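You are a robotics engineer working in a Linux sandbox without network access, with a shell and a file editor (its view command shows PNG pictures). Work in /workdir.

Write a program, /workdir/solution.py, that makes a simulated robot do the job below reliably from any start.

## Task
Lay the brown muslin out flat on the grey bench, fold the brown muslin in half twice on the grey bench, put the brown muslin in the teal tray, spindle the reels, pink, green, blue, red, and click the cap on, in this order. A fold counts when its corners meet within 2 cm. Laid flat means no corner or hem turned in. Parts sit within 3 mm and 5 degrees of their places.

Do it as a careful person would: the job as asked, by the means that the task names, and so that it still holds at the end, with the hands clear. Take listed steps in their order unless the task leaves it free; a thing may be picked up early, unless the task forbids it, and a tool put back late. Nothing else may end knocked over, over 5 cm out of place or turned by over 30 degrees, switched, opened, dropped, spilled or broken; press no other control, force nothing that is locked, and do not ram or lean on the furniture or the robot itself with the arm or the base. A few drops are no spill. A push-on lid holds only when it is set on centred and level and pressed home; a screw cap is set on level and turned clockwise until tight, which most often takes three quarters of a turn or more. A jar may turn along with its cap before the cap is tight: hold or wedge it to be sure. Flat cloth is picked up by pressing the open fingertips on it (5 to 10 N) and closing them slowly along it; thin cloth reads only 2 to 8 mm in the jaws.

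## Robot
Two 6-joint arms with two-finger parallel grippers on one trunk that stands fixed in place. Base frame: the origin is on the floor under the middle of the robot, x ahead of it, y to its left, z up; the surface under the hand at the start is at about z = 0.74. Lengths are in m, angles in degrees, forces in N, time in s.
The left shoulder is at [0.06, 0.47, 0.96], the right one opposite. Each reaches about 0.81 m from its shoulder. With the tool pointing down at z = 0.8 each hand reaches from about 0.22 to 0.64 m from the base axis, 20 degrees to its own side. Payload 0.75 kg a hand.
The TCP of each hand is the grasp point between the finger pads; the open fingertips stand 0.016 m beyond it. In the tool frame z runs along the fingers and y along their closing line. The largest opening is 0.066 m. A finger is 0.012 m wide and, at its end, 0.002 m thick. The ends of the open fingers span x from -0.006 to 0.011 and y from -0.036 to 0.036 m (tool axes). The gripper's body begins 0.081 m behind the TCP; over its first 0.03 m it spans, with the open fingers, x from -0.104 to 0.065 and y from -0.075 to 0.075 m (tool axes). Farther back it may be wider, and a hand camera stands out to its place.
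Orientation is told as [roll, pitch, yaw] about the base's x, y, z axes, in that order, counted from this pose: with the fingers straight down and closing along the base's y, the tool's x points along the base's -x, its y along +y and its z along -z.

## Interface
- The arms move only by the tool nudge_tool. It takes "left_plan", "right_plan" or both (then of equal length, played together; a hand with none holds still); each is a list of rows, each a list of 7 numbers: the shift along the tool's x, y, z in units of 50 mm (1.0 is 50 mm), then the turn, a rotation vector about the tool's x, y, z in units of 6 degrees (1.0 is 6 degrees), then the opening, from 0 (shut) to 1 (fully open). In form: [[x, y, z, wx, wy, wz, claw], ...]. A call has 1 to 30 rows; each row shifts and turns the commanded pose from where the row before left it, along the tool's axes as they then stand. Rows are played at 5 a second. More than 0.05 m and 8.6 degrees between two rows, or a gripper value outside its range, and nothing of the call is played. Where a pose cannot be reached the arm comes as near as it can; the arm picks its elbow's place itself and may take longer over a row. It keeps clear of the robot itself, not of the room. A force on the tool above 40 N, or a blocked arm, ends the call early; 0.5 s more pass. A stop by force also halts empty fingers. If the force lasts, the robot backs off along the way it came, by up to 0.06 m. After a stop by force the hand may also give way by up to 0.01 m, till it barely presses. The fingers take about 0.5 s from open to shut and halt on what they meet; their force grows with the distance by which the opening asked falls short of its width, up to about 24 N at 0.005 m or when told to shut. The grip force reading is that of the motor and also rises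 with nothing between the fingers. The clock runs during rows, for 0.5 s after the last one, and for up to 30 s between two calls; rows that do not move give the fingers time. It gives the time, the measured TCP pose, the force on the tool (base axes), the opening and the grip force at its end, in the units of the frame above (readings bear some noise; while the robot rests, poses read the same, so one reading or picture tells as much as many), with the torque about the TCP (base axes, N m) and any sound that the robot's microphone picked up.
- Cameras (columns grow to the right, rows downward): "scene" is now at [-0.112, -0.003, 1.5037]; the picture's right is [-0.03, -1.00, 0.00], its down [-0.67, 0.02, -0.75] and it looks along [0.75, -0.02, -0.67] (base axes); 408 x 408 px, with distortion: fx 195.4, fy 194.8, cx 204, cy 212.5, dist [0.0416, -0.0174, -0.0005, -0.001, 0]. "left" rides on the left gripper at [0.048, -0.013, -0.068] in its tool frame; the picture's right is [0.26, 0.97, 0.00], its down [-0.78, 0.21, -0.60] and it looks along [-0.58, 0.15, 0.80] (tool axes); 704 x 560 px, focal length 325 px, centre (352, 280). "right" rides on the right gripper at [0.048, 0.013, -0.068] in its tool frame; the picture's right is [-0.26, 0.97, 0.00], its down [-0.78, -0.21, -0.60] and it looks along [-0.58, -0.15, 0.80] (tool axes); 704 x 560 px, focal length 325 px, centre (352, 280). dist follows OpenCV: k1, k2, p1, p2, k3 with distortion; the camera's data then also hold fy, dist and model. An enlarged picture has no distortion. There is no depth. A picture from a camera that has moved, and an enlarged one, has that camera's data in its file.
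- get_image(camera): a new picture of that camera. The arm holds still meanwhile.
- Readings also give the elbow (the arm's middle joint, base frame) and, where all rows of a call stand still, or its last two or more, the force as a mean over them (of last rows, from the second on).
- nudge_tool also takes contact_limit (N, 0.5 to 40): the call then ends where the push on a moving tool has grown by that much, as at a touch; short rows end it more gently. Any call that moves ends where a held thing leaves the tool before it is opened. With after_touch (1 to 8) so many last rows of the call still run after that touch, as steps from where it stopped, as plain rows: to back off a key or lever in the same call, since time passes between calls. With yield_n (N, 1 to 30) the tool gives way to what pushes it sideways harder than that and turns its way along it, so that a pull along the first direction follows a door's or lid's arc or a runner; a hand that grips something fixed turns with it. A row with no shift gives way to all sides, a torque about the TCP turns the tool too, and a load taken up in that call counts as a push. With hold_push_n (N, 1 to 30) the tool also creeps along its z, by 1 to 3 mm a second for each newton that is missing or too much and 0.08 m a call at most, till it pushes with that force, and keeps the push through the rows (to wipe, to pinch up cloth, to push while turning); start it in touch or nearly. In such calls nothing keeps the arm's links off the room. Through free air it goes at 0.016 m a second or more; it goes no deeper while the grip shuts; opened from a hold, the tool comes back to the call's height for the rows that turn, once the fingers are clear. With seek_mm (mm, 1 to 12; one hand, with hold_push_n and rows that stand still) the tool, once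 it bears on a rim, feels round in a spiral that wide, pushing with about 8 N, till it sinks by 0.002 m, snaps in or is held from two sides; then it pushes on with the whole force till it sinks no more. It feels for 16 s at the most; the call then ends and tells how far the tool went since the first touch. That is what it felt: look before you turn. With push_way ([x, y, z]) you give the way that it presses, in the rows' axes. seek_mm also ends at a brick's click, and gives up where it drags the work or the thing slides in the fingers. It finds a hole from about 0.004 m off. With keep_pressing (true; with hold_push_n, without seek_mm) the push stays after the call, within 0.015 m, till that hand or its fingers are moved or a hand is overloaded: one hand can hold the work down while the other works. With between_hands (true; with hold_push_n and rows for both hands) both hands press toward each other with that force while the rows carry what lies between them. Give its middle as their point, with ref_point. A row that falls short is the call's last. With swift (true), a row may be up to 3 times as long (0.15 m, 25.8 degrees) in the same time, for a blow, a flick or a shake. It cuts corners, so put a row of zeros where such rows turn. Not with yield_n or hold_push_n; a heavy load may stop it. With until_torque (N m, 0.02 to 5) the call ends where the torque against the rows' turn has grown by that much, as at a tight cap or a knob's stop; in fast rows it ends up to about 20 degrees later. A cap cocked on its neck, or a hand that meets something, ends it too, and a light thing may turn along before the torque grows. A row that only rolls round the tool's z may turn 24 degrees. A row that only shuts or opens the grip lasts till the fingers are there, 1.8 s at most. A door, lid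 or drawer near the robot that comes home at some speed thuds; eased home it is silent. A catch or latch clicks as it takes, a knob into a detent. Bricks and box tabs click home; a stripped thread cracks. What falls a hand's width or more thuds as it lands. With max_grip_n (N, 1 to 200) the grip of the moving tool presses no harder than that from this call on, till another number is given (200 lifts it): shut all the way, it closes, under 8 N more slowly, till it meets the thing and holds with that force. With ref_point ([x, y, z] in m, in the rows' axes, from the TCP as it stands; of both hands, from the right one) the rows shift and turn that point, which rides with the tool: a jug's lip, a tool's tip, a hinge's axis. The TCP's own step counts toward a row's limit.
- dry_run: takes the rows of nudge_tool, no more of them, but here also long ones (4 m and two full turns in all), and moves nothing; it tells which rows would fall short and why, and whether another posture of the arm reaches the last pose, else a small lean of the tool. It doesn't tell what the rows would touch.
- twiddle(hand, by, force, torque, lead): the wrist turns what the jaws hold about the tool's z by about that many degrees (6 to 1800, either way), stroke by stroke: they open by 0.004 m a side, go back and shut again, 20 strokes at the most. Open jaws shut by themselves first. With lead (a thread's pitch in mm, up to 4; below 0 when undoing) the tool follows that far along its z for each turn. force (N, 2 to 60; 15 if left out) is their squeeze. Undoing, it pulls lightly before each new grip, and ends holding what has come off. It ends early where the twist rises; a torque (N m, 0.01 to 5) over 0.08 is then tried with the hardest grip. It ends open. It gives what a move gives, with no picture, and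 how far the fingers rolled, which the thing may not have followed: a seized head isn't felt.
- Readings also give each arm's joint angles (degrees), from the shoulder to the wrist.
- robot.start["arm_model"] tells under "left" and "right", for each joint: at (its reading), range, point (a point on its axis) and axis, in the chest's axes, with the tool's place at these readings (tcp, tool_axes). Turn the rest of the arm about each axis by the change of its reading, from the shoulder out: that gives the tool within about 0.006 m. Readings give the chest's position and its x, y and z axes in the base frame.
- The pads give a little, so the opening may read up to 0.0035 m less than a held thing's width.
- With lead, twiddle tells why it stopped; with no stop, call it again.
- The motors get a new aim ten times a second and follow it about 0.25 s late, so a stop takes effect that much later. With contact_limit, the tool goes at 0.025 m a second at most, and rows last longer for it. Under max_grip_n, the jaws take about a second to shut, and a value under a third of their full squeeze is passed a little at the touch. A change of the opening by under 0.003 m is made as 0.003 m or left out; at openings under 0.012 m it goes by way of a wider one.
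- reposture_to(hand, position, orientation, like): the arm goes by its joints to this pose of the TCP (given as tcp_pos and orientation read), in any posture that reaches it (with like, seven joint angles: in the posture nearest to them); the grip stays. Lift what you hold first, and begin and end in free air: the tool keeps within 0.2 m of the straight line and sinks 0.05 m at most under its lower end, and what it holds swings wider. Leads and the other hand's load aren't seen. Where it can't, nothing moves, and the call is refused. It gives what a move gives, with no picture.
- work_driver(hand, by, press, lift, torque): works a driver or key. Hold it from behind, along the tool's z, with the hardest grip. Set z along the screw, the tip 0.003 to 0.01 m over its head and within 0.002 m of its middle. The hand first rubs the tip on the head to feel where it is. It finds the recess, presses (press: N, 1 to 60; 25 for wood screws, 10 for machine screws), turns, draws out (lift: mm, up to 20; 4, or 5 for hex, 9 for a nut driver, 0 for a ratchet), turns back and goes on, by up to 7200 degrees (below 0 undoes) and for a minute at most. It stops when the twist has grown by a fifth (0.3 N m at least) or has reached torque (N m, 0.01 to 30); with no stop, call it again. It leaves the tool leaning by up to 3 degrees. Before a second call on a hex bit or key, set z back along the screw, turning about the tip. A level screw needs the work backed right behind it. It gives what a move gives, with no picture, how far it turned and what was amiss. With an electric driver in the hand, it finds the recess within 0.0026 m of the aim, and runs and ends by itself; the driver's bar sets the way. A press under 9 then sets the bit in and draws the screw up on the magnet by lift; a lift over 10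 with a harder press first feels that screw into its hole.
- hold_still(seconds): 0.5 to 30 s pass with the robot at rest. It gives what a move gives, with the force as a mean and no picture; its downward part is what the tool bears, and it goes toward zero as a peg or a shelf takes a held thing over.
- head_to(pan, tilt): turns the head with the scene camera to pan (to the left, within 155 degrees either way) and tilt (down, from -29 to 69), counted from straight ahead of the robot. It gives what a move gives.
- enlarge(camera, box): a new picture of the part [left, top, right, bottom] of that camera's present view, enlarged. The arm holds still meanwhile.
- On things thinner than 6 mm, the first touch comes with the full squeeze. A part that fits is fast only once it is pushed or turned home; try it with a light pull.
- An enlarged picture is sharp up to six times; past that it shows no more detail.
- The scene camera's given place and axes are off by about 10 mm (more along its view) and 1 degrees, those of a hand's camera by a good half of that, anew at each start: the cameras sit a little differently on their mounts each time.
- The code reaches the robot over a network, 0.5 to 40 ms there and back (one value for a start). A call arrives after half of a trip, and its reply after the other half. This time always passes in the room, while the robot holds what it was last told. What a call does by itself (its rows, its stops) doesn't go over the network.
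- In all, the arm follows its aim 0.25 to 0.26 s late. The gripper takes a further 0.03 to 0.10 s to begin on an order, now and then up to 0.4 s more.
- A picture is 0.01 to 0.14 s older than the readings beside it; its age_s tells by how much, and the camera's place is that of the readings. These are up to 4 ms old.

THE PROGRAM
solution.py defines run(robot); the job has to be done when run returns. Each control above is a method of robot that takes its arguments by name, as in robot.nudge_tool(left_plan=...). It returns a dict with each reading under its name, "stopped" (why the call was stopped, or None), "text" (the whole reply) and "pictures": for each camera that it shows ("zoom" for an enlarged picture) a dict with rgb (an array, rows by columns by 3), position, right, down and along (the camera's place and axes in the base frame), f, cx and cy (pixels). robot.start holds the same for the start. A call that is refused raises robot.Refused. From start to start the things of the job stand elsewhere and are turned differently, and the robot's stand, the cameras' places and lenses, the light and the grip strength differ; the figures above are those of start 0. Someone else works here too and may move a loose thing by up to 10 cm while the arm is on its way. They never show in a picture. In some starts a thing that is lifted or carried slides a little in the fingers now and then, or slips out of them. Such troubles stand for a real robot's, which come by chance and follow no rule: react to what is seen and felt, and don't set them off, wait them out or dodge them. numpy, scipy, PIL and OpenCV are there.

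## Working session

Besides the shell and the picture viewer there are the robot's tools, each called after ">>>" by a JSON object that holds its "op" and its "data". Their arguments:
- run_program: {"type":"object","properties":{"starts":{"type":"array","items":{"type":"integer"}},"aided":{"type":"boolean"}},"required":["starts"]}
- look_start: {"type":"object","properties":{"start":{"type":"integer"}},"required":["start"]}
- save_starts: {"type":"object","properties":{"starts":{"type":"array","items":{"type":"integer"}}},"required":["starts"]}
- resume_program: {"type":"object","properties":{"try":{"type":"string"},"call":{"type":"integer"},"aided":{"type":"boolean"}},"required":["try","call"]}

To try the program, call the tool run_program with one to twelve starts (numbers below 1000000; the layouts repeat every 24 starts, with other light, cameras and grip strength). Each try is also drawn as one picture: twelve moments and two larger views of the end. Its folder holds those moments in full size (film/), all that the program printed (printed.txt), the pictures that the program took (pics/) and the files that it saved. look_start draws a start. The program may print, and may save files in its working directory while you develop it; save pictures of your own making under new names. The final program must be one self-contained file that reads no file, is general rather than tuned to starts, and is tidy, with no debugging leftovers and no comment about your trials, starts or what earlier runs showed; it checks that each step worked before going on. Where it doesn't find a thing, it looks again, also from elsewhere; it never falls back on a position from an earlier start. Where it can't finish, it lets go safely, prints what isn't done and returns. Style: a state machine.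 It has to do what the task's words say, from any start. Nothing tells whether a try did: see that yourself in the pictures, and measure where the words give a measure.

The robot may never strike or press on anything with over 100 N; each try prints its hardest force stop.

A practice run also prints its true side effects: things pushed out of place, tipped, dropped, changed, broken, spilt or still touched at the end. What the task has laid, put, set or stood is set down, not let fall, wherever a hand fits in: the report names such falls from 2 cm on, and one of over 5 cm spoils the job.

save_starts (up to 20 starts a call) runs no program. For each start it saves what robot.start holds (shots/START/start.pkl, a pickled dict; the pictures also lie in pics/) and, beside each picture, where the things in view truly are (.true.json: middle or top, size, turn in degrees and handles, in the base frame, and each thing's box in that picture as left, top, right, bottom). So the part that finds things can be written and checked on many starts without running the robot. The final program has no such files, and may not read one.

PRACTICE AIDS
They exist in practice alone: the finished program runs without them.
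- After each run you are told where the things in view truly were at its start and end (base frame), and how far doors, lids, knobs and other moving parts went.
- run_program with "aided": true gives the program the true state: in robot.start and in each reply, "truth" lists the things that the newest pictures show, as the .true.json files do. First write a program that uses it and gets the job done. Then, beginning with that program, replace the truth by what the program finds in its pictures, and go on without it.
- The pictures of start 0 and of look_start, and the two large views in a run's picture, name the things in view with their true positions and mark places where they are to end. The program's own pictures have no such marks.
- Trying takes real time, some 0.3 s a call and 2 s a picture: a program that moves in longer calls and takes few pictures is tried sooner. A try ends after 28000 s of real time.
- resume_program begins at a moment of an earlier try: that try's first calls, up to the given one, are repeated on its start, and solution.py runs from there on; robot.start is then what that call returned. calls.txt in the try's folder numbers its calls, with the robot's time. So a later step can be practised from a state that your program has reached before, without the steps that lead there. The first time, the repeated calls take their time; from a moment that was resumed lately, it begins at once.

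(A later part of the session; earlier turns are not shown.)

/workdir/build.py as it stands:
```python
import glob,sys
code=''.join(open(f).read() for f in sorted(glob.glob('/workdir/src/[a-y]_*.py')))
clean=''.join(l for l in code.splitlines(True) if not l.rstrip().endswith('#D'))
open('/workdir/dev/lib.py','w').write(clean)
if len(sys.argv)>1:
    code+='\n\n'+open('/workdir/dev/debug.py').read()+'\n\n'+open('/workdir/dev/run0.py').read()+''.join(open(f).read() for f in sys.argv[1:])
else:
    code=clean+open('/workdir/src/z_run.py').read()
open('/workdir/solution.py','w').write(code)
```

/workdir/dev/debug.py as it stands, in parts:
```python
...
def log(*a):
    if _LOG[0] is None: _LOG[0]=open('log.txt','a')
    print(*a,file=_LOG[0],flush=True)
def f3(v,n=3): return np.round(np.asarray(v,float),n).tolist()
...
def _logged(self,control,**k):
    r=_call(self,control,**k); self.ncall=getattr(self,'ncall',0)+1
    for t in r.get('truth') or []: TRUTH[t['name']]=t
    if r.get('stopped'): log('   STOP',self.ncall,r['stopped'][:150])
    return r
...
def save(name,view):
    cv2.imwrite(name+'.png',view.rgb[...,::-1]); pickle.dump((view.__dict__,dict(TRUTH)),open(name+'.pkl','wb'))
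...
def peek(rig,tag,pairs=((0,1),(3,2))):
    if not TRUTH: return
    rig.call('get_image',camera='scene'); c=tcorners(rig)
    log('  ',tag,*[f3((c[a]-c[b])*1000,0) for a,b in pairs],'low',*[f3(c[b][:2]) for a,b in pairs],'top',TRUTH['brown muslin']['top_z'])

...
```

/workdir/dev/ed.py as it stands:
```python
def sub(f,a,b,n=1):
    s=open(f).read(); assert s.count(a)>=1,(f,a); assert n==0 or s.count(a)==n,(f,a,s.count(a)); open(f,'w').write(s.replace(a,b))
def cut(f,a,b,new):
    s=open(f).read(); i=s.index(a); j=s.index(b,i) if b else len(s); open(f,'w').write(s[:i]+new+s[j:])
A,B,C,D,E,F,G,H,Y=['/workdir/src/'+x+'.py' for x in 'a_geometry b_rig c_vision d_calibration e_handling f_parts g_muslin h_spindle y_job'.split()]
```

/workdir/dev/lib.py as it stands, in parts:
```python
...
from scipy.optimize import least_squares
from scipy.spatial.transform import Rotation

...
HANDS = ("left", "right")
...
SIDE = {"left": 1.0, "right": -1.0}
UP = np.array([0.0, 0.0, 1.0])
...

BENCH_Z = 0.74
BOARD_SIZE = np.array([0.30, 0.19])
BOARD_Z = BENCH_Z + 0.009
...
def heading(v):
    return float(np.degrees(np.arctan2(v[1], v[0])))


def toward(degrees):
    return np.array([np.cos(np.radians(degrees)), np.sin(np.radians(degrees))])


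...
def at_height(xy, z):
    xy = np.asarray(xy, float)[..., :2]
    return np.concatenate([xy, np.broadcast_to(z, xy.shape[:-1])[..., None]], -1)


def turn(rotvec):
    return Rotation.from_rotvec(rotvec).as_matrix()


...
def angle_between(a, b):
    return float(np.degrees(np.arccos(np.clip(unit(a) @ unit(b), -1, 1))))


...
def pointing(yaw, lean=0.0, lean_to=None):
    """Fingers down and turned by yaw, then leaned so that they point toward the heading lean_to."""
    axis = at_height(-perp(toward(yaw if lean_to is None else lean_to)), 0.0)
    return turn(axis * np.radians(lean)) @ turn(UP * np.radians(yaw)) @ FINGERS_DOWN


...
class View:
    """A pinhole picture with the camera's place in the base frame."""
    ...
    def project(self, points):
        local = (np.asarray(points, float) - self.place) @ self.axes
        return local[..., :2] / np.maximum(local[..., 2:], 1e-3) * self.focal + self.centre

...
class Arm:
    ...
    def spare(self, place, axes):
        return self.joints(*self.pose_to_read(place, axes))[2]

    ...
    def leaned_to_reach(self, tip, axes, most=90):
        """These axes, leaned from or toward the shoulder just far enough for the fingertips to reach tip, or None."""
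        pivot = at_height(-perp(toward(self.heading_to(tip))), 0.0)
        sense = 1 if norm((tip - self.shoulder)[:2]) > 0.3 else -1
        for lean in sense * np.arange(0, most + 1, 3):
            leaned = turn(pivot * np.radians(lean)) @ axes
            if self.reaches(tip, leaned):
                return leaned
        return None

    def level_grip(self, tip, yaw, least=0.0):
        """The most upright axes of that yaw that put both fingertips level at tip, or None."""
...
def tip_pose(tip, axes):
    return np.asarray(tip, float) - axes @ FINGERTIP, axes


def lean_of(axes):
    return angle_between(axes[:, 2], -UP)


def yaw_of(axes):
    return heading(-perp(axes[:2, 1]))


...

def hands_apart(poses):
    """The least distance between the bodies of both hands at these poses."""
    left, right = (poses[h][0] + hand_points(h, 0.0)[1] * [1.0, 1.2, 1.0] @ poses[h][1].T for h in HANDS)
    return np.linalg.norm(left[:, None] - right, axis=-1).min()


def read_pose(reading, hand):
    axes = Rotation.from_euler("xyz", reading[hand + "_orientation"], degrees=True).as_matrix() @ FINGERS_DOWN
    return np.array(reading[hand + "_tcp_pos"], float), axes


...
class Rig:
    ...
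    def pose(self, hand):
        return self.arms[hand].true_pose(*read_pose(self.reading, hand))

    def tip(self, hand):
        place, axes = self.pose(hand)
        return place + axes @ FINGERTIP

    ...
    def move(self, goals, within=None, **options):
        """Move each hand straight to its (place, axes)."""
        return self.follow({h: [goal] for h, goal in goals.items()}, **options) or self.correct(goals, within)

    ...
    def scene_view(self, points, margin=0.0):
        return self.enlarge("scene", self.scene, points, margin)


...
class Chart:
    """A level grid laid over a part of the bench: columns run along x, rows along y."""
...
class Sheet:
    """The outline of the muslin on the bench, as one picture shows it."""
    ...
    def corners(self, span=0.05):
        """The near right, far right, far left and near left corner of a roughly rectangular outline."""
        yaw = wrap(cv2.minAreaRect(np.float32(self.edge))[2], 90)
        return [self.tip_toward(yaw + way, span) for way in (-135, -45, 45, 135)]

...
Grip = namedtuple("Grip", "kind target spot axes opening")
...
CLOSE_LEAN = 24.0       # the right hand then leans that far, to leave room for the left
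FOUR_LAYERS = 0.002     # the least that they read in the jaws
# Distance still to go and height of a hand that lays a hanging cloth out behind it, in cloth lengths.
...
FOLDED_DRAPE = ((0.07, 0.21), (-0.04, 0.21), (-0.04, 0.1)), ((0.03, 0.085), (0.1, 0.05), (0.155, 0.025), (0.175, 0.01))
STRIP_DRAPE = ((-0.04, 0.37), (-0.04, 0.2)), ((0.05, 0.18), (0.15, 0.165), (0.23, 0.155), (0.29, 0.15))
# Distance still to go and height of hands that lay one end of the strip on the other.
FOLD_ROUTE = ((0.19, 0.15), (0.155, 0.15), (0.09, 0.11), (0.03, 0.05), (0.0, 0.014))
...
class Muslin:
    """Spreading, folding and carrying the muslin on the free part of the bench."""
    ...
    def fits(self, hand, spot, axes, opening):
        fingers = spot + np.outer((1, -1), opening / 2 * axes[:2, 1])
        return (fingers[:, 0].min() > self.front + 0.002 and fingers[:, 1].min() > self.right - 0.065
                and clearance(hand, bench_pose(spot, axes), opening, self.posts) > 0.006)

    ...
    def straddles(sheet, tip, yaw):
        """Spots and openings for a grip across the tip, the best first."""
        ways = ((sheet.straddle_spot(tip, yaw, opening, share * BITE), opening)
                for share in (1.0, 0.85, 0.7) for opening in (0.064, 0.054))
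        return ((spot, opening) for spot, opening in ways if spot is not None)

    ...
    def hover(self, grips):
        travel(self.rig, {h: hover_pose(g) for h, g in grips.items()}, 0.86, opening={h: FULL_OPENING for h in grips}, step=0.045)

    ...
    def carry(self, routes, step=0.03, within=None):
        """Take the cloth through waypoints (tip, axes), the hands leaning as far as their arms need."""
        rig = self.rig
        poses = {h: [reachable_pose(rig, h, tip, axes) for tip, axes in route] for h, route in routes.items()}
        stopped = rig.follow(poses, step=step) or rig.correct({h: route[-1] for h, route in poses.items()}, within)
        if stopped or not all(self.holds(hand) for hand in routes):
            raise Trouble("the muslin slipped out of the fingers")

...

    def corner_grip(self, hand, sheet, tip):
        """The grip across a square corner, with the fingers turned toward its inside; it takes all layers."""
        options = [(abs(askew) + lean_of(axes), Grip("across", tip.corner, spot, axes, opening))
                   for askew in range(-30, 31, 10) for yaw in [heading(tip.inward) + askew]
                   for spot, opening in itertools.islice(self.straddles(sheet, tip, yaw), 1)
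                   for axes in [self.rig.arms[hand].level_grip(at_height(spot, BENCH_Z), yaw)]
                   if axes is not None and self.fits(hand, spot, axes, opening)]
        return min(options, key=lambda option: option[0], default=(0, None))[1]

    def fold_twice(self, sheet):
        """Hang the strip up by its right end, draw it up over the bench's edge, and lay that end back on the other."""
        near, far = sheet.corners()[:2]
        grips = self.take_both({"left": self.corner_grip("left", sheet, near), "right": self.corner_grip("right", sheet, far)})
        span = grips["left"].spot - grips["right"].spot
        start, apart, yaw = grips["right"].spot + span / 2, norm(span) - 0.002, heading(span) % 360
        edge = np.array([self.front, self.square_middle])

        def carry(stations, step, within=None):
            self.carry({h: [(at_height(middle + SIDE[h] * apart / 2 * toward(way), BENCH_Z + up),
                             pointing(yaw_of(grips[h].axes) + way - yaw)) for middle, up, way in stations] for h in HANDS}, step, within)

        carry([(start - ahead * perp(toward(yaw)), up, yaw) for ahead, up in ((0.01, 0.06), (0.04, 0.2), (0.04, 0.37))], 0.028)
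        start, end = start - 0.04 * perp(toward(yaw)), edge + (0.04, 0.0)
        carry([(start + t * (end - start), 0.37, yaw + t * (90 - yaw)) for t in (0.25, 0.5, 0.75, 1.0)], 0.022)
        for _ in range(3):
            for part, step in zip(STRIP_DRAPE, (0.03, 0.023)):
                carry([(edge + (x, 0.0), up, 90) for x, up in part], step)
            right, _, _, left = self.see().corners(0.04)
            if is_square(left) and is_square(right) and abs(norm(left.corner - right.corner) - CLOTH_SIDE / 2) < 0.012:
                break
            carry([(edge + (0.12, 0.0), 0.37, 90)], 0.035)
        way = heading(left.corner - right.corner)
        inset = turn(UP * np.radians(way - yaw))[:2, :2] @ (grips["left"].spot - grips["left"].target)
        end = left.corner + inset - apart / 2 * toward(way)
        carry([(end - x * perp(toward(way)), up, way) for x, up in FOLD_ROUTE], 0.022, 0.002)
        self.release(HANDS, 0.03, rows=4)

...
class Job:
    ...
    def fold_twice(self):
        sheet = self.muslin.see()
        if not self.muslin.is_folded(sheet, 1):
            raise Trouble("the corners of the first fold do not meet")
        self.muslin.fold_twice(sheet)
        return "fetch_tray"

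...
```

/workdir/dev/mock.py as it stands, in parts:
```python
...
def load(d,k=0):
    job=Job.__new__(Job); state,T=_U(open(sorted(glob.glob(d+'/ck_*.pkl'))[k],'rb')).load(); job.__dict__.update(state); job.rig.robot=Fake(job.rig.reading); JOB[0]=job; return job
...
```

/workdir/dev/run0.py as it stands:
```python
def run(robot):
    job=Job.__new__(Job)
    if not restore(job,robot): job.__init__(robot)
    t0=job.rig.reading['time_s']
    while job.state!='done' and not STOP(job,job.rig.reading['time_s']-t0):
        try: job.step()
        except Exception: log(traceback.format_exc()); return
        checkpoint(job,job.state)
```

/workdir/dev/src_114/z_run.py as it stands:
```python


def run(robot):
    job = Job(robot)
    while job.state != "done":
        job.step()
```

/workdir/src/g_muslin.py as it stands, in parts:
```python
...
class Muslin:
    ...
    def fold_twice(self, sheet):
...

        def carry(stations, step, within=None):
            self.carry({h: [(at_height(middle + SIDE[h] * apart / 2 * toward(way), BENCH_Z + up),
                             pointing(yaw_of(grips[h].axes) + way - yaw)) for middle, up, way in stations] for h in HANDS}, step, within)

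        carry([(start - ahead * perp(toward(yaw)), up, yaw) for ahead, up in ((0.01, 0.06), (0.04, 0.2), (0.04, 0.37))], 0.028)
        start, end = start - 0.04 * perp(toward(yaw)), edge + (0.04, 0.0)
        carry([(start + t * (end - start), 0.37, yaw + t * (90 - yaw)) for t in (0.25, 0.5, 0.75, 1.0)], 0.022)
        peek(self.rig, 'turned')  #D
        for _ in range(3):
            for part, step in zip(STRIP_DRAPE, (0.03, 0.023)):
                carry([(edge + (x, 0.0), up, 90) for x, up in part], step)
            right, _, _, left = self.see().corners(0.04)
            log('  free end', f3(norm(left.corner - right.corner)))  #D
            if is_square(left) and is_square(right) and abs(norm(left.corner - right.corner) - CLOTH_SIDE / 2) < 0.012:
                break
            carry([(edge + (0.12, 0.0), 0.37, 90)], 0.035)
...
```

>>> {"op": "resume_program", "data": {"try": "115_start12", "call": 312, "aided": true}}

```text
start 12: the program ran to its end; ended at 555 s after 30 calls; force stops 0; side effects: ck tray was pushed out of place; picture: runs/121_start12/film.png
truly, at the start (base frame, m): brown muslin middle [0.494, 0.033, 0.765], its own corners [[0.455, 0.028, 0.743], [0.511, -0.055, 0.751], [0.499, 0.109, 0.772], [0.479, 0.162, 0.741]], 17% lying open; grey bench top [0.63, 0.085, 0.74], turned -90.0 degrees; tray top [0.469, 0.299, 0.745], turned -88.0 degrees; pink lace reel middle [0.295, -0.105, 0.756], turned 167.0 degrees; green lace reel middle [0.37, -0.334, 0.756], turned 179.0 degrees; blue lace reel middle [0.344, -0.193, 0.76], turned -66.0 degrees; red lace reel middle [0.32, -0.268, 0.76], turned -90.0 degrees; wooden end cap middle [0.37, -0.09, 0.749], turned -159.0 degrees; small project board middle [0.42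, -0.22, 0.744], turned -90.0 degrees; reel spindle middle [0.51, -0.195, 0.805], turned -90.0 degrees; teal tray middle [0.469, 0.299, 0.755], turned -88.0 degrees
truly, at the end (base frame, m): brown muslin middle [0.329, 0.144, 0.742], its own corners [[0.246, -0.037, 0.747], [0.257, -0.028, 0.742], [0.263, 0.324, 0.744], [0.243, 0.317, 0.741]], 50% lying open; grey bench top [0.63, 0.085, 0.74], turned -90.0 degrees; tray top [0.367, 0.623, 0.745], turned -90.0 degrees; pink lace reel middle [0.295, -0.105, 0.756], turned 167.0 degrees; green lace reel middle [0.37, -0.334, 0.756], turned 179.0 degrees; blue lace reel middle [0.344, -0.193, 0.76], turned -66.0 degrees; red lace reel middle [0.32, -0.268, 0.76], turned -90.0 degrees; wooden end cap middle [0.37, -0.09, 0.749], turned -159.0 degrees; teal tray middle [0.367, 0.623, 0.755], turned -90.0 degrees; small project board middle [0.42, -0.22, 0.744], turned -90.0 degrees; reel spindle middle [0.51, -0.195, 0.805], turned -90.0 degrees; yellow t-shirt middle [0.593, 0.6, 0.772], its own corners (two of the hem, then the upper outer ends) [[0.514, 0.595, 0.741], [0.586, 0.603, 0.741], [0.642, 0.501, 0.741], [0.538, 0.676, 0.741]], the middle of its top edge [0.677, 0.577, 0.745], 20% lying open
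```

```bash
cd /workdir; cut -c1-260 runs/121_start12/log.txt | tail -n +5
```

```text
[322 t515.6] left tip[0.4075, 0.2611, 0.7451] lean0 F[-0.7, -1.6, 22.8] w0.0019
[327 t519.8] right tip[0.3951, -0.055, 0.7449] lean0 F[-0.2, 0.1, 6.0] w0.0021
s334 share 0.51 (0.241,-0.038 a89 c0.8 b4.1) (0.413,-0.032 a99 c1.8 b5.6) (0.416,0.320 a89 c3.4 b5.1) (0.244,0.315 a108 c3.1 b0.0)
     true [[0.244, -0.038, 0.747], [0.255, -0.029, 0.742], [0.262, 0.323, 0.744], [0.242, 0.316, 0.741]] open 0.5 top 0.762
   folded 1 [-5.0, 1.0, -4.0, 1.0] 1.02
TROUBLE fold_twice a hand did not get to its goal (fell short)
== checkpoint 342 spread 555.2
```

```bash
cd /workdir; tail -12 runs/121_start12/calls.txt | cut -c1-400; ls runs/121_start12 runs/121_start12/film
```

```text
331 530.3 s nudge_tool
332 531.6 s nudge_tool
333 536.3 s nudge_tool
334 536.3 s enlarge
335 542.3 s nudge_tool
336 543.0 s nudge_tool
337 544.2 s nudge_tool
338 544.9 s nudge_tool
339 547.4 s reposture_to
340 553.6 s nudge_tool
341 554.4 s nudge_tool
342 555.2 s reposture_to
runs/121_start12:
calls.txt
ck.txt
ck_0342_spread.pkl
film
film.png
h315.pkl
h315.png
h323.pkl
h323.png
log.txt
pics
printed.txt
s313.pkl
s313.png
s334.pkl
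s334.png
solution.py

runs/121_start12/film:
00_504s.png
01_504s.png
02_504s.png
03_504s.png
04_504s.png
05_504s.png
06_532s.png
07_532s.png
08_532s.png
09_532s.png
10_555s.png
11_555s.png
```

View /workdir/runs/121_start12/film.png

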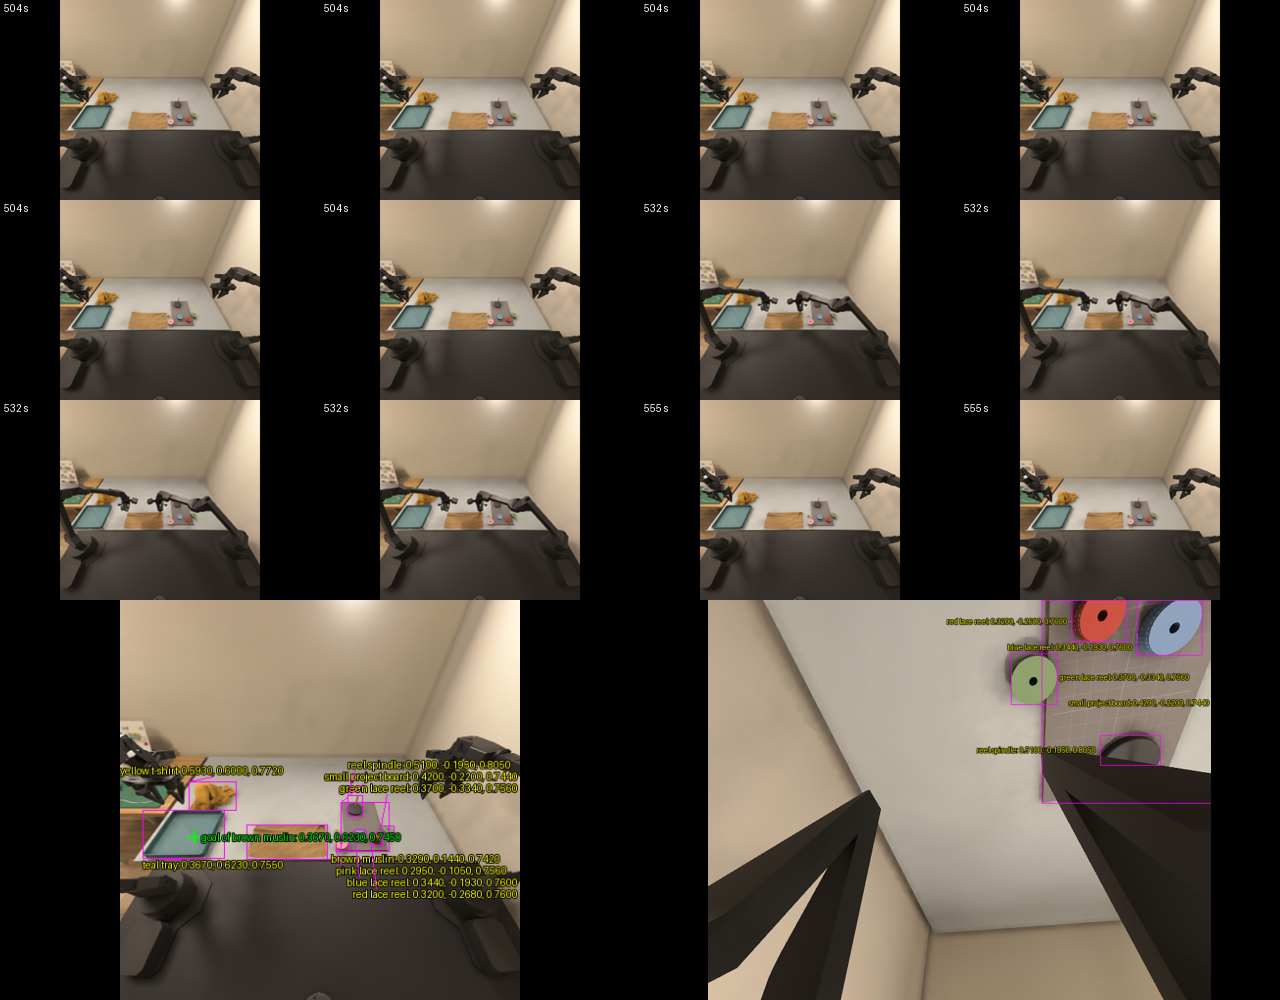

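```bash
cd /workdir; cat >> dev/debug.py <<'E'
_travel=travel
def travel(rig,goals,height,**k):
    try: return _travel(rig,goals,height,**k)
    except Trouble:
        log('   TRAVEL',{h:(f3(p),round(yaw_of(a)),round(lean_of(a)),'at',f3(rig.pose(h)[0]),round(yaw_of(rig.pose(h)[1])),rig.reading[h+'_joint angles']) for h,(p,a) in goals.items()},rig.reading.get('text','')[:60]); raise
E
cat > dev/t47.py <<'E'
def STOP(job,t): return job.state!='fold_twice'
def fold2(self, sheet):
    v=View.__new__(View); v.__dict__=pickle.load(open('/workdir/runs/121_start12/s334.pkl','rb'))[0]
    sheet=Sheet(v, Chart((self.front - 0.002, -0.45), (0.95, 0.7), 0.0015), self.near, 0.004)
    near, far = sheet.corners()[:2]
    grips={"left": self.corner_grip("left", sheet, near), "right": self.corner_grip("right", sheet, far)}
    for h,g in grips.items(): log(h,f3(g.spot),yaw_of(g.axes),lean_of(g.axes))
    _n=self.rig.robot.nudge_tool
    def call(control,**k):
        if control=='nudge_tool': log('DRY',self.rig.robot.dry_run(**{a:b for a,b in k.items() if 'plan' in a})['text'][:500])
        r=_logged(self.rig,control,**k); log(r['text'][:700].replace('\n',' ')); return r
    self.rig.call=call
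    try: self.hover(grips)
    finally: del self.rig.call
    raise ValueError
Muslin.fold_twice=fold2
E
python build.py dev/t47.py
```

```text
(no output)
```

>>> {"op": "resume_program", "data": {"try": "115_start12", "call": 312, "aided": true}}

```text
start 12: the program ran to its end; ended at 524 s after 10 calls; force stops 0; side effects: ck tray was pushed out of place; picture: runs/122_start12/film.png
truly, at the start (base frame, m): brown muslin middle [0.494, 0.033, 0.765], its own corners [[0.455, 0.028, 0.743], [0.511, -0.055, 0.751], [0.499, 0.109, 0.772], [0.479, 0.162, 0.741]], 17% lying open; grey bench top [0.63, 0.085, 0.74], turned -90.0 degrees; tray top [0.469, 0.299, 0.745], turned -88.0 degrees; pink lace reel middle [0.295, -0.105, 0.756], turned 167.0 degrees; green lace reel middle [0.37, -0.334, 0.756], turned 179.0 degrees; blue lace reel middle [0.344, -0.193, 0.76], turned -66.0 degrees; red lace reel middle [0.32, -0.268, 0.76], turned -90.0 degrees; wooden end cap middle [0.37, -0.09, 0.749], turned -159.0 degrees; small project board middle [0.42, -0.22, 0.744], turned -90.0 degrees; reel spindle middle [0.51, -0.195, 0.805], turned -90.0 degrees; teal tray middle [0.469, 0.299, 0.755], turned -88.0 degrees
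truly, at the end (base frame, m): brown muslin middle [0.323, 0.105, 0.742], its own corners [[0.24, -0.069, 0.745], [0.247, -0.069, 0.744], [0.243, 0.281, 0.747], [0.244, 0.283, 0.741]], 49% lying open; grey bench top [0.63, 0.085, 0.74], turned -90.0 degrees; tray top [0.367, 0.623, 0.745], turned -90.0 degrees; pink lace reel middle [0.295, -0.105, 0.756], turned 167.0 degrees; green lace reel middle [0.37, -0.334, 0.756], turned 179.0 degrees; blue lace reel middle [0.344, -0.193, 0.76], turned -66.0 degrees; red lace reel middle [0.32, -0.268, 0.76], turned -90.0 degrees; wooden end cap middle [0.37, -0.09, 0.749], turned -159.0 degrees; teal tray middle [0.367, 0.623, 0.755], turned -90.0 degrees; small project board middle [0.42, -0.22, 0.744], turned -90.0 degrees; reel spindle middle [0.51, -0.195, 0.805], turned -90.0 degrees; yellow t-shirt middle [0.593, 0.6, 0.772], its own corners (two of the hem, then the upper outer ends) [[0.514, 0.595, 0.741], [0.586, 0.603, 0.741], [0.642, 0.501, 0.741], [0.538, 0.676, 0.741]], the middle of its top edge [0.677, 0.577, 0.745], 20% lying open
```

```bash
cd /workdir; cut -c1-800 runs/122_start12/log.txt | tail -n +5 | head -20
```

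```text
left [0.25, -0.023] 38.9833110885276 0.0
right [0.402, -0.02] 133.62357174791723 0.0
DRY every row is in reach
time_s: 510.4 left_tcp_pos: [0.2774, -0.011, 0.7939] left_orientation: [-1.3, -3.8, 47.2] left_contact_force: [-2.2, 9.8, 1.2] left_torque: [-1.19, -0.38, 0.86] left_opening: 0.0658 left_grip_force: 0.1 left_joint angles: [67.2, 46.5, 0.0, 69.2, -4.3, 64.8, 116.2] left_elbow: [0.1601, 0.232, 1.1229] right_tcp_pos: [0.4351, -0.0475, 0.8007] right_orientation: [0.9, 0.3, 129.3] right_contact_force: [3.1, -11.1, 2.0] right_torque: [1.2, 0.39, 0.79] right_opening: 0.0659 right_grip_force: 0.0 right_joint angles: [48.5, 55.0, 0.0, 51.0, -0.2, 74.9, -80.9] right_elbow: [0.2459, -0.2608, 1.0829] left joints allow a turn about the tool's z of: [280.0, -60.0] right joints allow a turn about the tool'
   TRAVEL {'left': ([0.253, -0.021, 0.807], 39, 0, 'at', [0.275, -0.007, 0.798], 46, [67.2, 46.5, 0.0, 69.2, -4.3, 64.8, 116.2]), 'right': ([0.399, -0.017, 0.807], 134, 0, 'at', [0.433, -0.048, 0.802], 134, [48.5, 55.0, 0.0, 51.0, -0.2, 74.9, -80.9])} time_s: 510.4
left_tcp_pos: [0.2774, -0.011, 0.7939]
left_or
TROUBLE fold_twice a hand did not get to its goal (fell short)
   TRAVEL {'left': ([0.31, 0.5, 1.04], 0, 0, 'at', [0.261, -0.012, 0.883], 40, [68.7, 40.4, 0.0, 63.6, -3.8, 77.3, 110.4])} time_s: 512.4
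left_tcp_pos: [0.2638, -0.0157, 0.8784]
left_o
   TRAVEL {'right': ([0.36, -0.42, 1.02], 0, 0, 'at', [0.325, -0.393, 1.016], -1, [15.0, -14.3, 0.0, 113.7, 2.5, 81.0, 20.2])} time_s: 522.1
left_tcp_pos: [0.3108, 0.4997, 1.0353]
left_or
== checkpoint 321 spread 523.7
```

```bash
cd /workdir; cat > dev/t48.py <<'E'
def STOP(job,t): return job.state!='fold_twice'
def fold2(self, sheet):
    rig=self.rig; P=np.array([0.30,-0.2,1.05])
    for i,a in enumerate((pointing(0),pointing(90),pointing(90,60,0),pointing(0,0)@turn([0,np.radians(-0),0]),pointing(0,48,0),pointing(90,48,0))):
        if i in (2,3): continue
        rig.move({'right':(P,a)})
        p,ax=rig.pose('right'); v=rig.scene_view(np.array([p-0.1*ax[:,2]]),0.16); save(f'hand{i}',v); pickle.dump((p,ax),open(f'pose{i}.pkl','wb'))
    raise ValueError
Muslin.fold_twice=fold2
E
python build.py dev/t48.py
```

```text
(no output)
```

>>> {"op": "resume_program", "data": {"try": "115_start12", "call": 312, "aided": true}}

```text
start 12: the program ran to its end; ended at 519 s after 9 calls; force stops 0; side effects: ck tray was pushed out of place; picture: runs/123_start12/film.png
truly, at the start (base frame, m): brown muslin middle [0.494, 0.033, 0.765], its own corners [[0.455, 0.028, 0.743], [0.511, -0.055, 0.751], [0.499, 0.109, 0.772], [0.479, 0.162, 0.741]], 17% lying open; grey bench top [0.63, 0.085, 0.74], turned -90.0 degrees; tray top [0.469, 0.299, 0.745], turned -88.0 degrees; pink lace reel middle [0.295, -0.105, 0.756], turned 167.0 degrees; green lace reel middle [0.37, -0.334, 0.756], turned 179.0 degrees; blue lace reel middle [0.344, -0.193, 0.76], turned -66.0 degrees; red lace reel middle [0.32, -0.268, 0.76], turned -90.0 degrees; wooden end cap middle [0.37, -0.09, 0.749], turned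 -159.0 degrees; small project board middle [0.42, -0.22, 0.744], turned -90.0 degrees; reel spindle middle [0.51, -0.195, 0.805], turned -90.0 degrees; teal tray middle [0.469, 0.299, 0.755], turned -88.0 degrees
truly, at the end (base frame, m): brown muslin middle [0.323, 0.105, 0.742], its own corners [[0.24, -0.069, 0.745], [0.247, -0.069, 0.744], [0.243, 0.281, 0.747], [0.244, 0.283, 0.741]], 49% lying open; grey bench top [0.63, 0.085, 0.74], turned -90.0 degrees; tray top [0.367, 0.623, 0.745], turned -90.0 degrees; pink lace reel middle [0.295, -0.105, 0.756], turned 167.0 degrees; green lace reel middle [0.37, -0.334, 0.756], turned 179.0 degrees; blue lace reel middle [0.344, -0.193, 0.76], turned -66.0 degrees; red lace reel middle [0.32, -0.268, 0.76], turned -90.0 degrees; wooden end cap middle [0.37, -0.09, 0.749], turned -159.0 degrees; teal tray middle [0.367, 0.623, 0.755], turned -90.0 degrees; small project board middle [0.42, -0.22, 0.744], turned -90.0 degrees; reel spindle middle [0.51, -0.195, 0.805], turned -90.0 degrees; yellow t-shirt middle [0.593, 0.6, 0.772], its own corners (two of the hem, then the upper outer ends) [[0.514, 0.595, 0.741], [0.586, 0.603, 0.741], [0.642, 0.501, 0.741], [0.538, 0.676, 0.741]], the middle of its top edge [0.677, 0.577, 0.745], 20% lying open
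```

```bash
cd /workdir; cat > /tmp/hv.py <<'E'
import pickle,sys
exec(open('/workdir/dev/lib.py').read())
T=[]
for i in (0,1,4,5):
    v=View.__new__(View); v.__dict__=pickle.load(open(f'runs/123_start12/hand{i}.pkl','rb'))[0]; p,a=pickle.load(open(f'runs/123_start12/pose{i}.pkl','rb'))
    im=cv2.resize((255*(v.rgb/255.)**0.5).astype(np.uint8)[...,::-1],(640,640)); s=640/v.rgb.shape[1]
    for z in (-0.081,-0.11):
        c=np.array([[-0.104,-0.075,z],[0.065,-0.075,z],[0.065,0.075,z],[-0.104,0.075,z]])
        cv2.polylines(im,[np.int32(v.project(p+c@a.T)*s)],True,(0,255,0) if z>-0.1 else (0,160,255),1)
    for k,col in enumerate(((0,0,255),(0,255,0),(255,0,0))): cv2.line(im,tuple(np.int32(v.project(p)*s)),tuple(np.int32(v.project(p+0.03*a[:,k])*s)),col,1)
    T.append(im)
cv2.imwrite('view/a.png',np.vstack([np.hstack(T[:2]),np.hstack(T[2:])]))
E
python /tmp/hv.py
```

```text
(no output)
```

View /workdir/view/a.png

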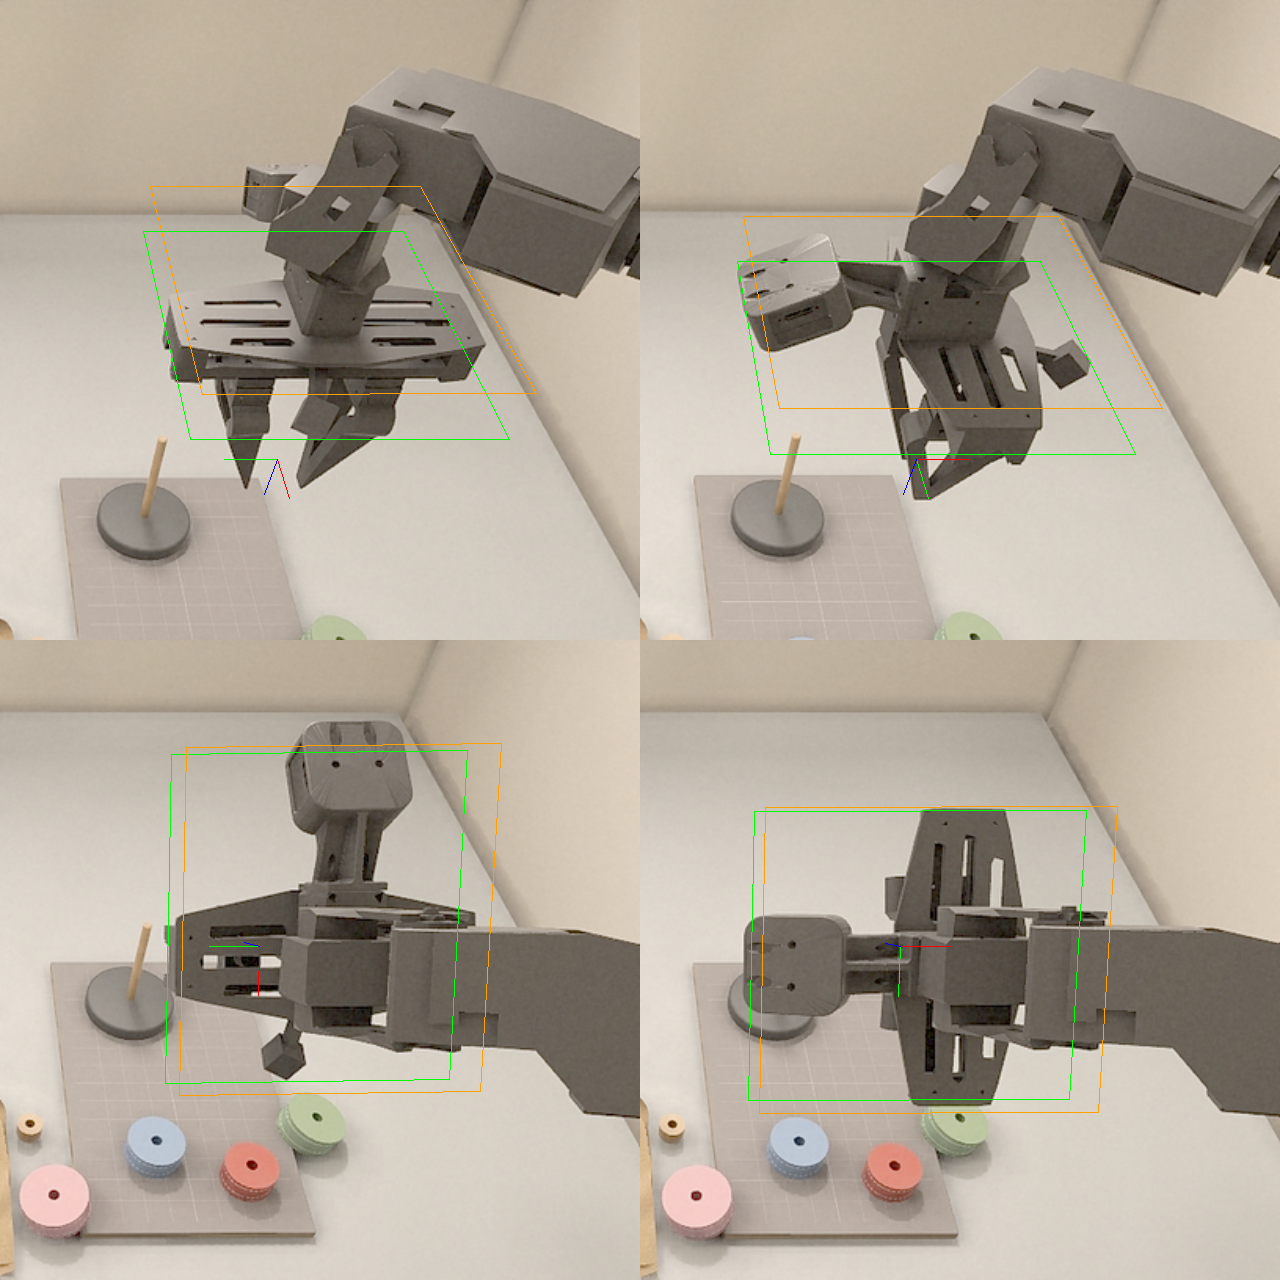

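```bash
cd /workdir; grep -n "hands_apart\|hand_points" src/*.py; python - <<'E'
exec(open('/workdir/dev/ed.py').read())
cut(A,'def hands_apart(poses):','def read_pose','''def hands_apart(poses):
    """The least distance between the bodies of both hands at these poses."""
    body = np.concatenate([np.stack(np.meshgrid(*[np.linspace(a, b, 2 + int((b - a) / 0.015)) for a, b in box]), -1).reshape(-1, 3)
                           for box in HAND_BOXES])
    left, right = (poses[h][0] + body @ poses[h][1].T for h in HANDS)
    return cKDTree(left).query(right)[0].min()


''')
sub(A,'from scipy.spatial.transform','from scipy.spatial import cKDTree\nfrom scipy.spatial.transform')
sub(A,'''
BENCH_Z = 0.74''','''# The gripper's rail, the two housings that stand out from it, and the wrist, as boxes in the tool frame.
HAND_BOXES = (((-0.025, 0.03), (-0.078, 0.078), (-0.11, -0.07)), ((-0.108, -0.03), (-0.03, 0.03), (-0.125, -0.075)),
              ((0.03, 0.066), (-0.026, 0.026), (-0.085, -0.055)), ((-0.03, 0.03), (-0.03, 0.03), (-0.2, -0.11)))

BENCH_Z = 0.74''')
E
python build.py dev/t46.py
cat > /tmp/m3.py <<'E'
exec(open('/workdir/dev/mock.py').read())
for d in ('115_start14','115_start12'):
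  job=load('/workdir/runs/'+d); m=job.muslin; rig=job.rig; A=rig.arms
  m.square_middle=min(m.right+0.088,0.023)
  print(m.front,m.right,m.place)
  y=m.place[1]+0.012
  for least in (12,18,24,30):
   for h,x,yaws in (('left',m.front+0.025,(15,25,35,45,55)),('right',m.front+0.175,(105,115,125,135))):
    print(least,h,[(yaw,None if a is None else round(lean_of(a))) for yaw in yaws for a in [A[h].level_grip(np.array([x,y,BENCH_Z]),yaw,least)]])
  for LY,LL,RY,RL in ((40,27,120,18),(35,24,115,15)):
    s=np.array([m.front+0.1,y]); e=np.array([m.front+0.04,m.square_middle])
    S=[(s,0.0,180),(s+(0,0.01),0.06,180)]+[(s+t*(e-s),u,180-90*t) for t,u in ((0.1,0.15),(.3,0.23),(.55,0.3),(.8,0.35),(1,0.37))]+[(np.array([m.front+x,e[1]]),u,90) for x,u in STRIP_DRAPE[0]+STRIP_DRAPE[1]]+[(np.array([m.front+0.035+x,e[1]]),u,90) for x,u in FOLD_ROUTE[::2]]
    print(LY,LL,RY,RL)
    for mid,u,way in S:
      P={};o=[]
      for h,y0,L in (('left',LY,LL),('right',RY,RL)):
        t=at_height(mid+SIDE[h]*0.074*toward(way),BENCH_Z+u); a=pointing(y0+way-180,L); l=A[h].leaned_to_reach(t,a)
        o.append(None if l is None else round(angle_between(l[:,2],a[:,2]))); P[h]=tip_pose(t,a if l is None else l)
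      print('  ',f3(mid),u,way,o,f3(hands_apart(P)))
E
OMP_NUM_THREADS=1 python /tmp/m3.py
```

```text
src/a_geometry.py:286:def hand_points(hand, opening):
src/a_geometry.py:299:    fingers, body = (pose[0] + points @ pose[1].T for points in hand_points(hand, opening))
src/a_geometry.py:307:def hands_apart(poses):
src/a_geometry.py:309:    left, right = (poses[h][0] + hand_points(h, 0.0)[1] * [1.0, 1.2, 1.0] @ poses[h][1].T for h in HANDS)
src/g_muslin.py:371:            if all(plans.values()) and hands_apart({h: hover_pose(grip) for h, (_, grip) in plans.items()}) > 0.03:
src/h_spindle.py:58:        fingers, body = (pose[0] + points @ pose[1].T for points in hand_points("right", opening))
0.2814760212452531 -0.09976652661706395 [ 0.31347602 -0.04      ]
12 left [(15, 12), (25, 12), (35, 12), (45, 12), (55, 12)]
12 right [(105, 12), (115, 12), (125, 12), (135, None)]
18 left [(15, 18), (25, 18), (35, 18), (45, 18), (55, 18)]
18 right [(105, 18), (115, 18), (125, 18), (135, None)]
24 left [(15, 24), (25, 24), (35, 24), (45, None), (55, None)]
24 right [(105, 24), (115, 24), (125, 24), (135, None)]
30 left [(15, 30), (25, 30), (35, 30), (45, None), (55, None)]
30 right [(105, 30), (115, 30), (125, 30), (135, None)]
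40 27 120 18
   [0.381, -0.028] 0.0 180 [0, 0] 0.036
   [0.381, -0.018] 0.06 180 [0, 0] 0.036
   [0.375, -0.026] 0.15 171.0 [0, 0] 0.036
   [0.363, -0.023] 0.23 153.0 [0, 0] 0.036
   [0.348, -0.019] 0.3 130.5 [0, 0] 0.036
   [0.333, -0.015] 0.35 108.0 [0, 0] 0.036
   [0.321, -0.012] 0.37 90 [0, 0] 0.036
   [0.241, -0.012] 0.37 90 [0, 0] 0.036
   [0.241, -0.012] 0.2 90 [0, 0] 0.036
   [0.331, -0.012] 0.18 90 [0, 0] 0.036
   [0.431, -0.012] 0.165 90 [0, 0] 0.036
   [0.511, -0.012] 0.155 90 [0, 0] 0.036
   [0.571, -0.012] 0.15 90 [0, 0] 0.036
   [0.506, -0.012] 0.15 90 [0, 0] 0.036
   [0.406, -0.012] 0.11 90 [0, 0] 0.036
   [0.316, -0.012] 0.014 90 [0, 0] 0.036
35 24 115 15
   [0.381, -0.028] 0.0 180 [0, 0] 0.035
   [0.381, -0.018] 0.06 180 [0, 0] 0.035
   [0.375, -0.026] 0.15 171.0 [0, 0] 0.035
   [0.363, -0.023] 0.23 153.0 [0, 0] 0.035
   [0.348, -0.019] 0.3 130.5 [0, 0] 0.035
   [0.333, -0.015] 0.35 108.0 [0, 0] 0.035
   [0.321, -0.012] 0.37 90 [0, 0] 0.035
   [0.241, -0.012] 0.37 90 [0, 0] 0.035
   [0.241, -0.012] 0.2 90 [0, 0] 0.035
   [0.331, -0.012] 0.18 90 [0, 0] 0.035
   [0.431, -0.012] 0.165 90 [0, 0] 0.035
   [0.511, -0.012] 0.155 90 [0, 0] 0.035
   [0.571, -0.012] 0.15 90 [0, 3] 0.037
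   [0.506, -0.012] 0.15 90 [0, 0] 0.035
   [0.406, -0.012] 0.11 90 [0, 0] 0.035
   [0.316, -0.012] 0.014 90 [0, 0] 0.035
0.22768827794008079 -0.051185547250256785 [ 0.25968828 -0.03118555]
12 left [(15, 12), (25, 12), (35, 12), (45, 12), (55, 12)]
12 right [(105, 12), (115, 12), (125, 12), (135, 12)]
18 left [(15, 18), (25, 18), (35, 18), (45, 18), (55, 18)]
18 right [(105, 18), (115, 18), (125, 18), (135, 18)]
24 left [(15, 24), (25, 24), (35, 24), (45, 24), (55, 24)]
24 right [(105, 24), (115, 24), (125, 24), (135, 24)]
30 left [(15, 30), (25, 30), (35, 30), (45, 30), (55, None)]
30 right [(105, 30), (115, 30), (125, 30), (135, 30)]
40 27 120 18
   [0.328, -0.019] 0.0 180 [0, 0] 0.036
   [0.328, -0.009] 0.06 180 [0, 0] 0.036
   [0.322, -0.015] 0.15 171.0 [0, 0] 0.036
   [0.31, -0.007] 0.23 153.0 [0, 0] 0.036
   [0.295, 0.004] 0.3 130.5 [0, 0] 0.036
   [0.28, 0.015] 0.35 108.0 [0, 0] 0.036
   [0.268, 0.023] 0.37 90 [0, 0] 0.036
   [0.188, 0.023] 0.37 90 [0, 0] 0.036
   [0.188, 0.023] 0.2 90 [0, 0] 0.036
   [0.278, 0.023] 0.18 90 [0, 0] 0.036
   [0.378, 0.023] 0.165 90 [0, 0] 0.036
   [0.458, 0.023] 0.155 90 [0, 0] 0.036
   [0.518, 0.023] 0.15 90 [0, 0] 0.036
   [0.453, 0.023] 0.15 90 [0, 0] 0.036
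   [0.353, 0.023] 0.11 90 [0, 0] 0.036
   [0.263, 0.023] 0.014 90 [None, 0] 0.036
35 24 115 15
   [0.328, -0.019] 0.0 180 [0, 0] 0.035
   [0.328, -0.009] 0.06 180 [0, 0] 0.035
   [0.322, -0.015] 0.15 171.0 [0, 0] 0.035
   [0.31, -0.007] 0.23 153.0 [0, 0] 0.035
   [0.295, 0.004] 0.3 130.5 [0, 0] 0.035
   [0.28, 0.015] 0.35 108.0 [0, 0] 0.035
   [0.268, 0.023] 0.37 90 [0, 0] 0.035
   [0.188, 0.023] 0.37 90 [0, 0] 0.035
   [0.188, 0.023] 0.2 90 [0, 0] 0.035
   [0.278, 0.023] 0.18 90 [0, 0] 0.035
   [0.378, 0.023] 0.165 90 [0, 0] 0.035
   [0.458, 0.023] 0.155 90 [0, 0] 0.035
   [0.518, 0.023] 0.15 90 [0, 0] 0.035
   [0.453, 0.023] 0.15 90 [0, 0] 0.035
   [0.353, 0.023] 0.11 90 [0, 0] 0.035
   [0.263, 0.023] 0.014 90 [None, 0] 0.035
```

```bash
cd /workdir; cat > /tmp/m3.py <<'E'
exec(open('/workdir/dev/mock.py').read())
J=[load('/workdir/runs/'+d) for d in ('115_start14','115_start12','115_start2')]
for LY,LL,RY,RL in itertools.product((25,35),(12,15,18),(110,120),(15,21)):
  out=[]
  for job in J:
    m=job.muslin; rig=job.rig; A=rig.arms; sm=min(m.right+0.088,0.023); y=m.place[1]+0.012
    s=np.array([m.front+0.1,y]); e=np.array([m.front+0.04,sm])
    S=[(s,0.0,180),(s+(0,0.01),0.06,180)]+[(s+t*(e-s),u,180-90*t) for t,u in ((0.1,0.15),(.3,0.23),(.55,0.3),(.8,0.35),(1,0.37))]+[(np.array([m.front+x,e[1]]),u,90) for x,u in STRIP_DRAPE[0]+STRIP_DRAPE[1]]+[(np.array([m.front+0.025+x,e[1]]),u,90) for x,u in FOLD_ROUTE[::2]]
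    sp={h:[] for h in HANDS}
    for mid,u,way in S:
      P={}
      for h,y0,L in (('left',LY,LL),('right',RY,RL)):
        t=at_height(mid+SIDE[h]*0.074*toward(way),BENCH_Z+u); a=pointing(y0+way-180,L); P[h]=tip_pose(t,a); sp[h].append(A[h].spare(*P[h]))
    out.append([(round(min(v)),int(np.argmin(v))) for v in sp.values()])
  print(LY,LL,RY,RL,f3(hands_apart(P)),out)
E
OMP_NUM_THREADS=1 python /tmp/m3.py
```

```text
25 12 110 15 0.017 [[(-9, 12), (-5, 12)], [(9, 0), (3, 12)], [(9, 0), (3, 12)]]
25 12 110 21 0.018 [[(-9, 12), (7, 12)], [(9, 0), (9, 0)], [(9, 0), (9, 0)]]
25 12 120 15 0.008 [[(-9, 12), (-3, 12)], [(9, 0), (5, 12)], [(9, 0), (4, 12)]]
25 12 120 21 0.01 [[(-9, 12), (6, 0)], [(9, 0), (9, 0)], [(9, 0), (9, 0)]]
25 15 110 15 0.023 [[(-9, 12), (-5, 12)], [(9, 0), (3, 12)], [(9, 0), (3, 12)]]
25 15 110 21 0.023 [[(-9, 12), (7, 12)], [(9, 0), (9, 0)], [(9, 0), (9, 0)]]
25 15 120 15 0.013 [[(-9, 12), (-3, 12)], [(9, 0), (5, 12)], [(9, 0), (4, 12)]]
25 15 120 21 0.015 [[(-9, 12), (6, 0)], [(9, 0), (9, 0)], [(9, 0), (9, 0)]]
25 18 110 15 0.026 [[(-9, 12), (-5, 12)], [(5, 15), (3, 12)], [(7, 15), (3, 12)]]
25 18 110 21 0.029 [[(-9, 12), (7, 12)], [(5, 15), (9, 0)], [(7, 15), (9, 0)]]
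25 18 120 15 0.019 [[(-9, 12), (-3, 12)], [(5, 15), (5, 12)], [(7, 15), (4, 12)]]
25 18 120 21 0.02 [[(-9, 12), (6, 0)], [(5, 15), (9, 0)], [(7, 15), (9, 0)]]
35 12 110 15 0.015 [[(-9, 12), (-5, 12)], [(9, 0), (3, 12)], [(9, 0), (3, 12)]]
35 12 110 21 0.015 [[(-9, 12), (7, 12)], [(9, 0), (9, 0)], [(9, 0), (9, 0)]]
35 12 120 15 0.008 [[(-9, 12), (-3, 12)], [(9, 0), (5, 12)], [(9, 0), (4, 12)]]
35 12 120 21 0.008 [[(-9, 12), (6, 0)], [(9, 0), (9, 0)], [(9, 0), (9, 0)]]
35 15 110 15 0.02 [[(-9, 12), (-5, 12)], [(9, 0), (3, 12)], [(9, 0), (3, 12)]]
35 15 110 21 0.02 [[(-9, 12), (7, 12)], [(9, 0), (9, 0)], [(9, 0), (9, 0)]]
35 15 120 15 0.014 [[(-9, 12), (-3, 12)], [(9, 0), (5, 12)], [(9, 0), (4, 12)]]
35 15 120 21 0.012 [[(-9, 12), (6, 0)], [(9, 0), (9, 0)], [(9, 0), (9, 0)]]
35 18 110 15 0.026 [[(-9, 12), (-5, 12)], [(6, 15), (3, 12)], [(7, 15), (3, 12)]]
35 18 110 21 0.027 [[(-9, 12), (7, 12)], [(6, 15), (9, 0)], [(7, 15), (9, 0)]]
35 18 120 15 0.018 [[(-9, 12), (-3, 12)], [(6, 15), (5, 12)], [(7, 15), (4, 12)]]
35 18 120 21 0.019 [[(-9, 12), (6, 0)], [(6, 15), (9, 0)], [(7, 15), (9, 0)]]
```

```bash
cd /workdir; python - <<'E'
exec(open('/workdir/dev/ed.py').read())
cut(G,'    def corner_grip(','    def fold_twice(','''    def corner_grip(self, hand, sheet, tip):
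        """The grip across a corner of the strip's right end, which takes both layers; or None."""
        askew, lean = END_GRIPS[hand]
        for yaw in heading(tip.inward) + askew + np.array([0, -8, 8]):
            for spot, opening in self.straddles(sheet, tip, yaw):
                axes = self.rig.arms[hand].level_grip(at_height(spot, BENCH_Z), yaw, lean)
                if axes is not None and self.fits(hand, spot, axes, opening):
                    return Grip("across", tip.corner, spot, axes, opening)
        return None

''')
sub(G,'''                             pointing(yaw_of(grips[h].axes) + way - yaw)) for middle''','''                             turn(UP * np.radians(way - yaw)) @ grips[h].axes) for middle''')
cut(G,'        carry([(start - ahead * perp','        peek(self.rig, \'turned\')','''        carry([(start + t * (edge + (0.04, 0.0) - start), up, yaw + t * (90 - yaw)) for t, up in STRIP_TURN], 0.023)
''')
sub(G,'STRIP_DRAPE = (','''STRIP_TURN = ((0.0, 0.06), (0.1, 0.15), (0.3, 0.23), (0.55, 0.3), (0.8, 0.35), (1.0, 0.37))
STRIP_DRAPE = (''')
sub(G,'FOUR_LAYERS = ','''END_GRIPS = {"left": (-12, 24), "right": (-20, 15)}     # turn and lean that keep the hands apart at the strip's corners
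FOUR_LAYERS = ''')
sub(A,'''        for lean in sense * np.arange(0, most + 1, 3):''','''        for lean in sense * np.r_[0:most + 1:3, -3:-19:-3]:''')
E
python build.py dev/t46.py; grep -n "leaned_to_reach" src/*.py
```

```text
src/a_geometry.py:259:    def leaned_to_reach(self, tip, axes, most=90):
src/d_calibration.py:52:                axes = rig.arms[hand].leaned_to_reach(tip, pointing(yaw, lean))
src/e_handling.py:10:    leaned = rig.arms[hand].leaned_to_reach(np.asarray(tip, float), axes)
```

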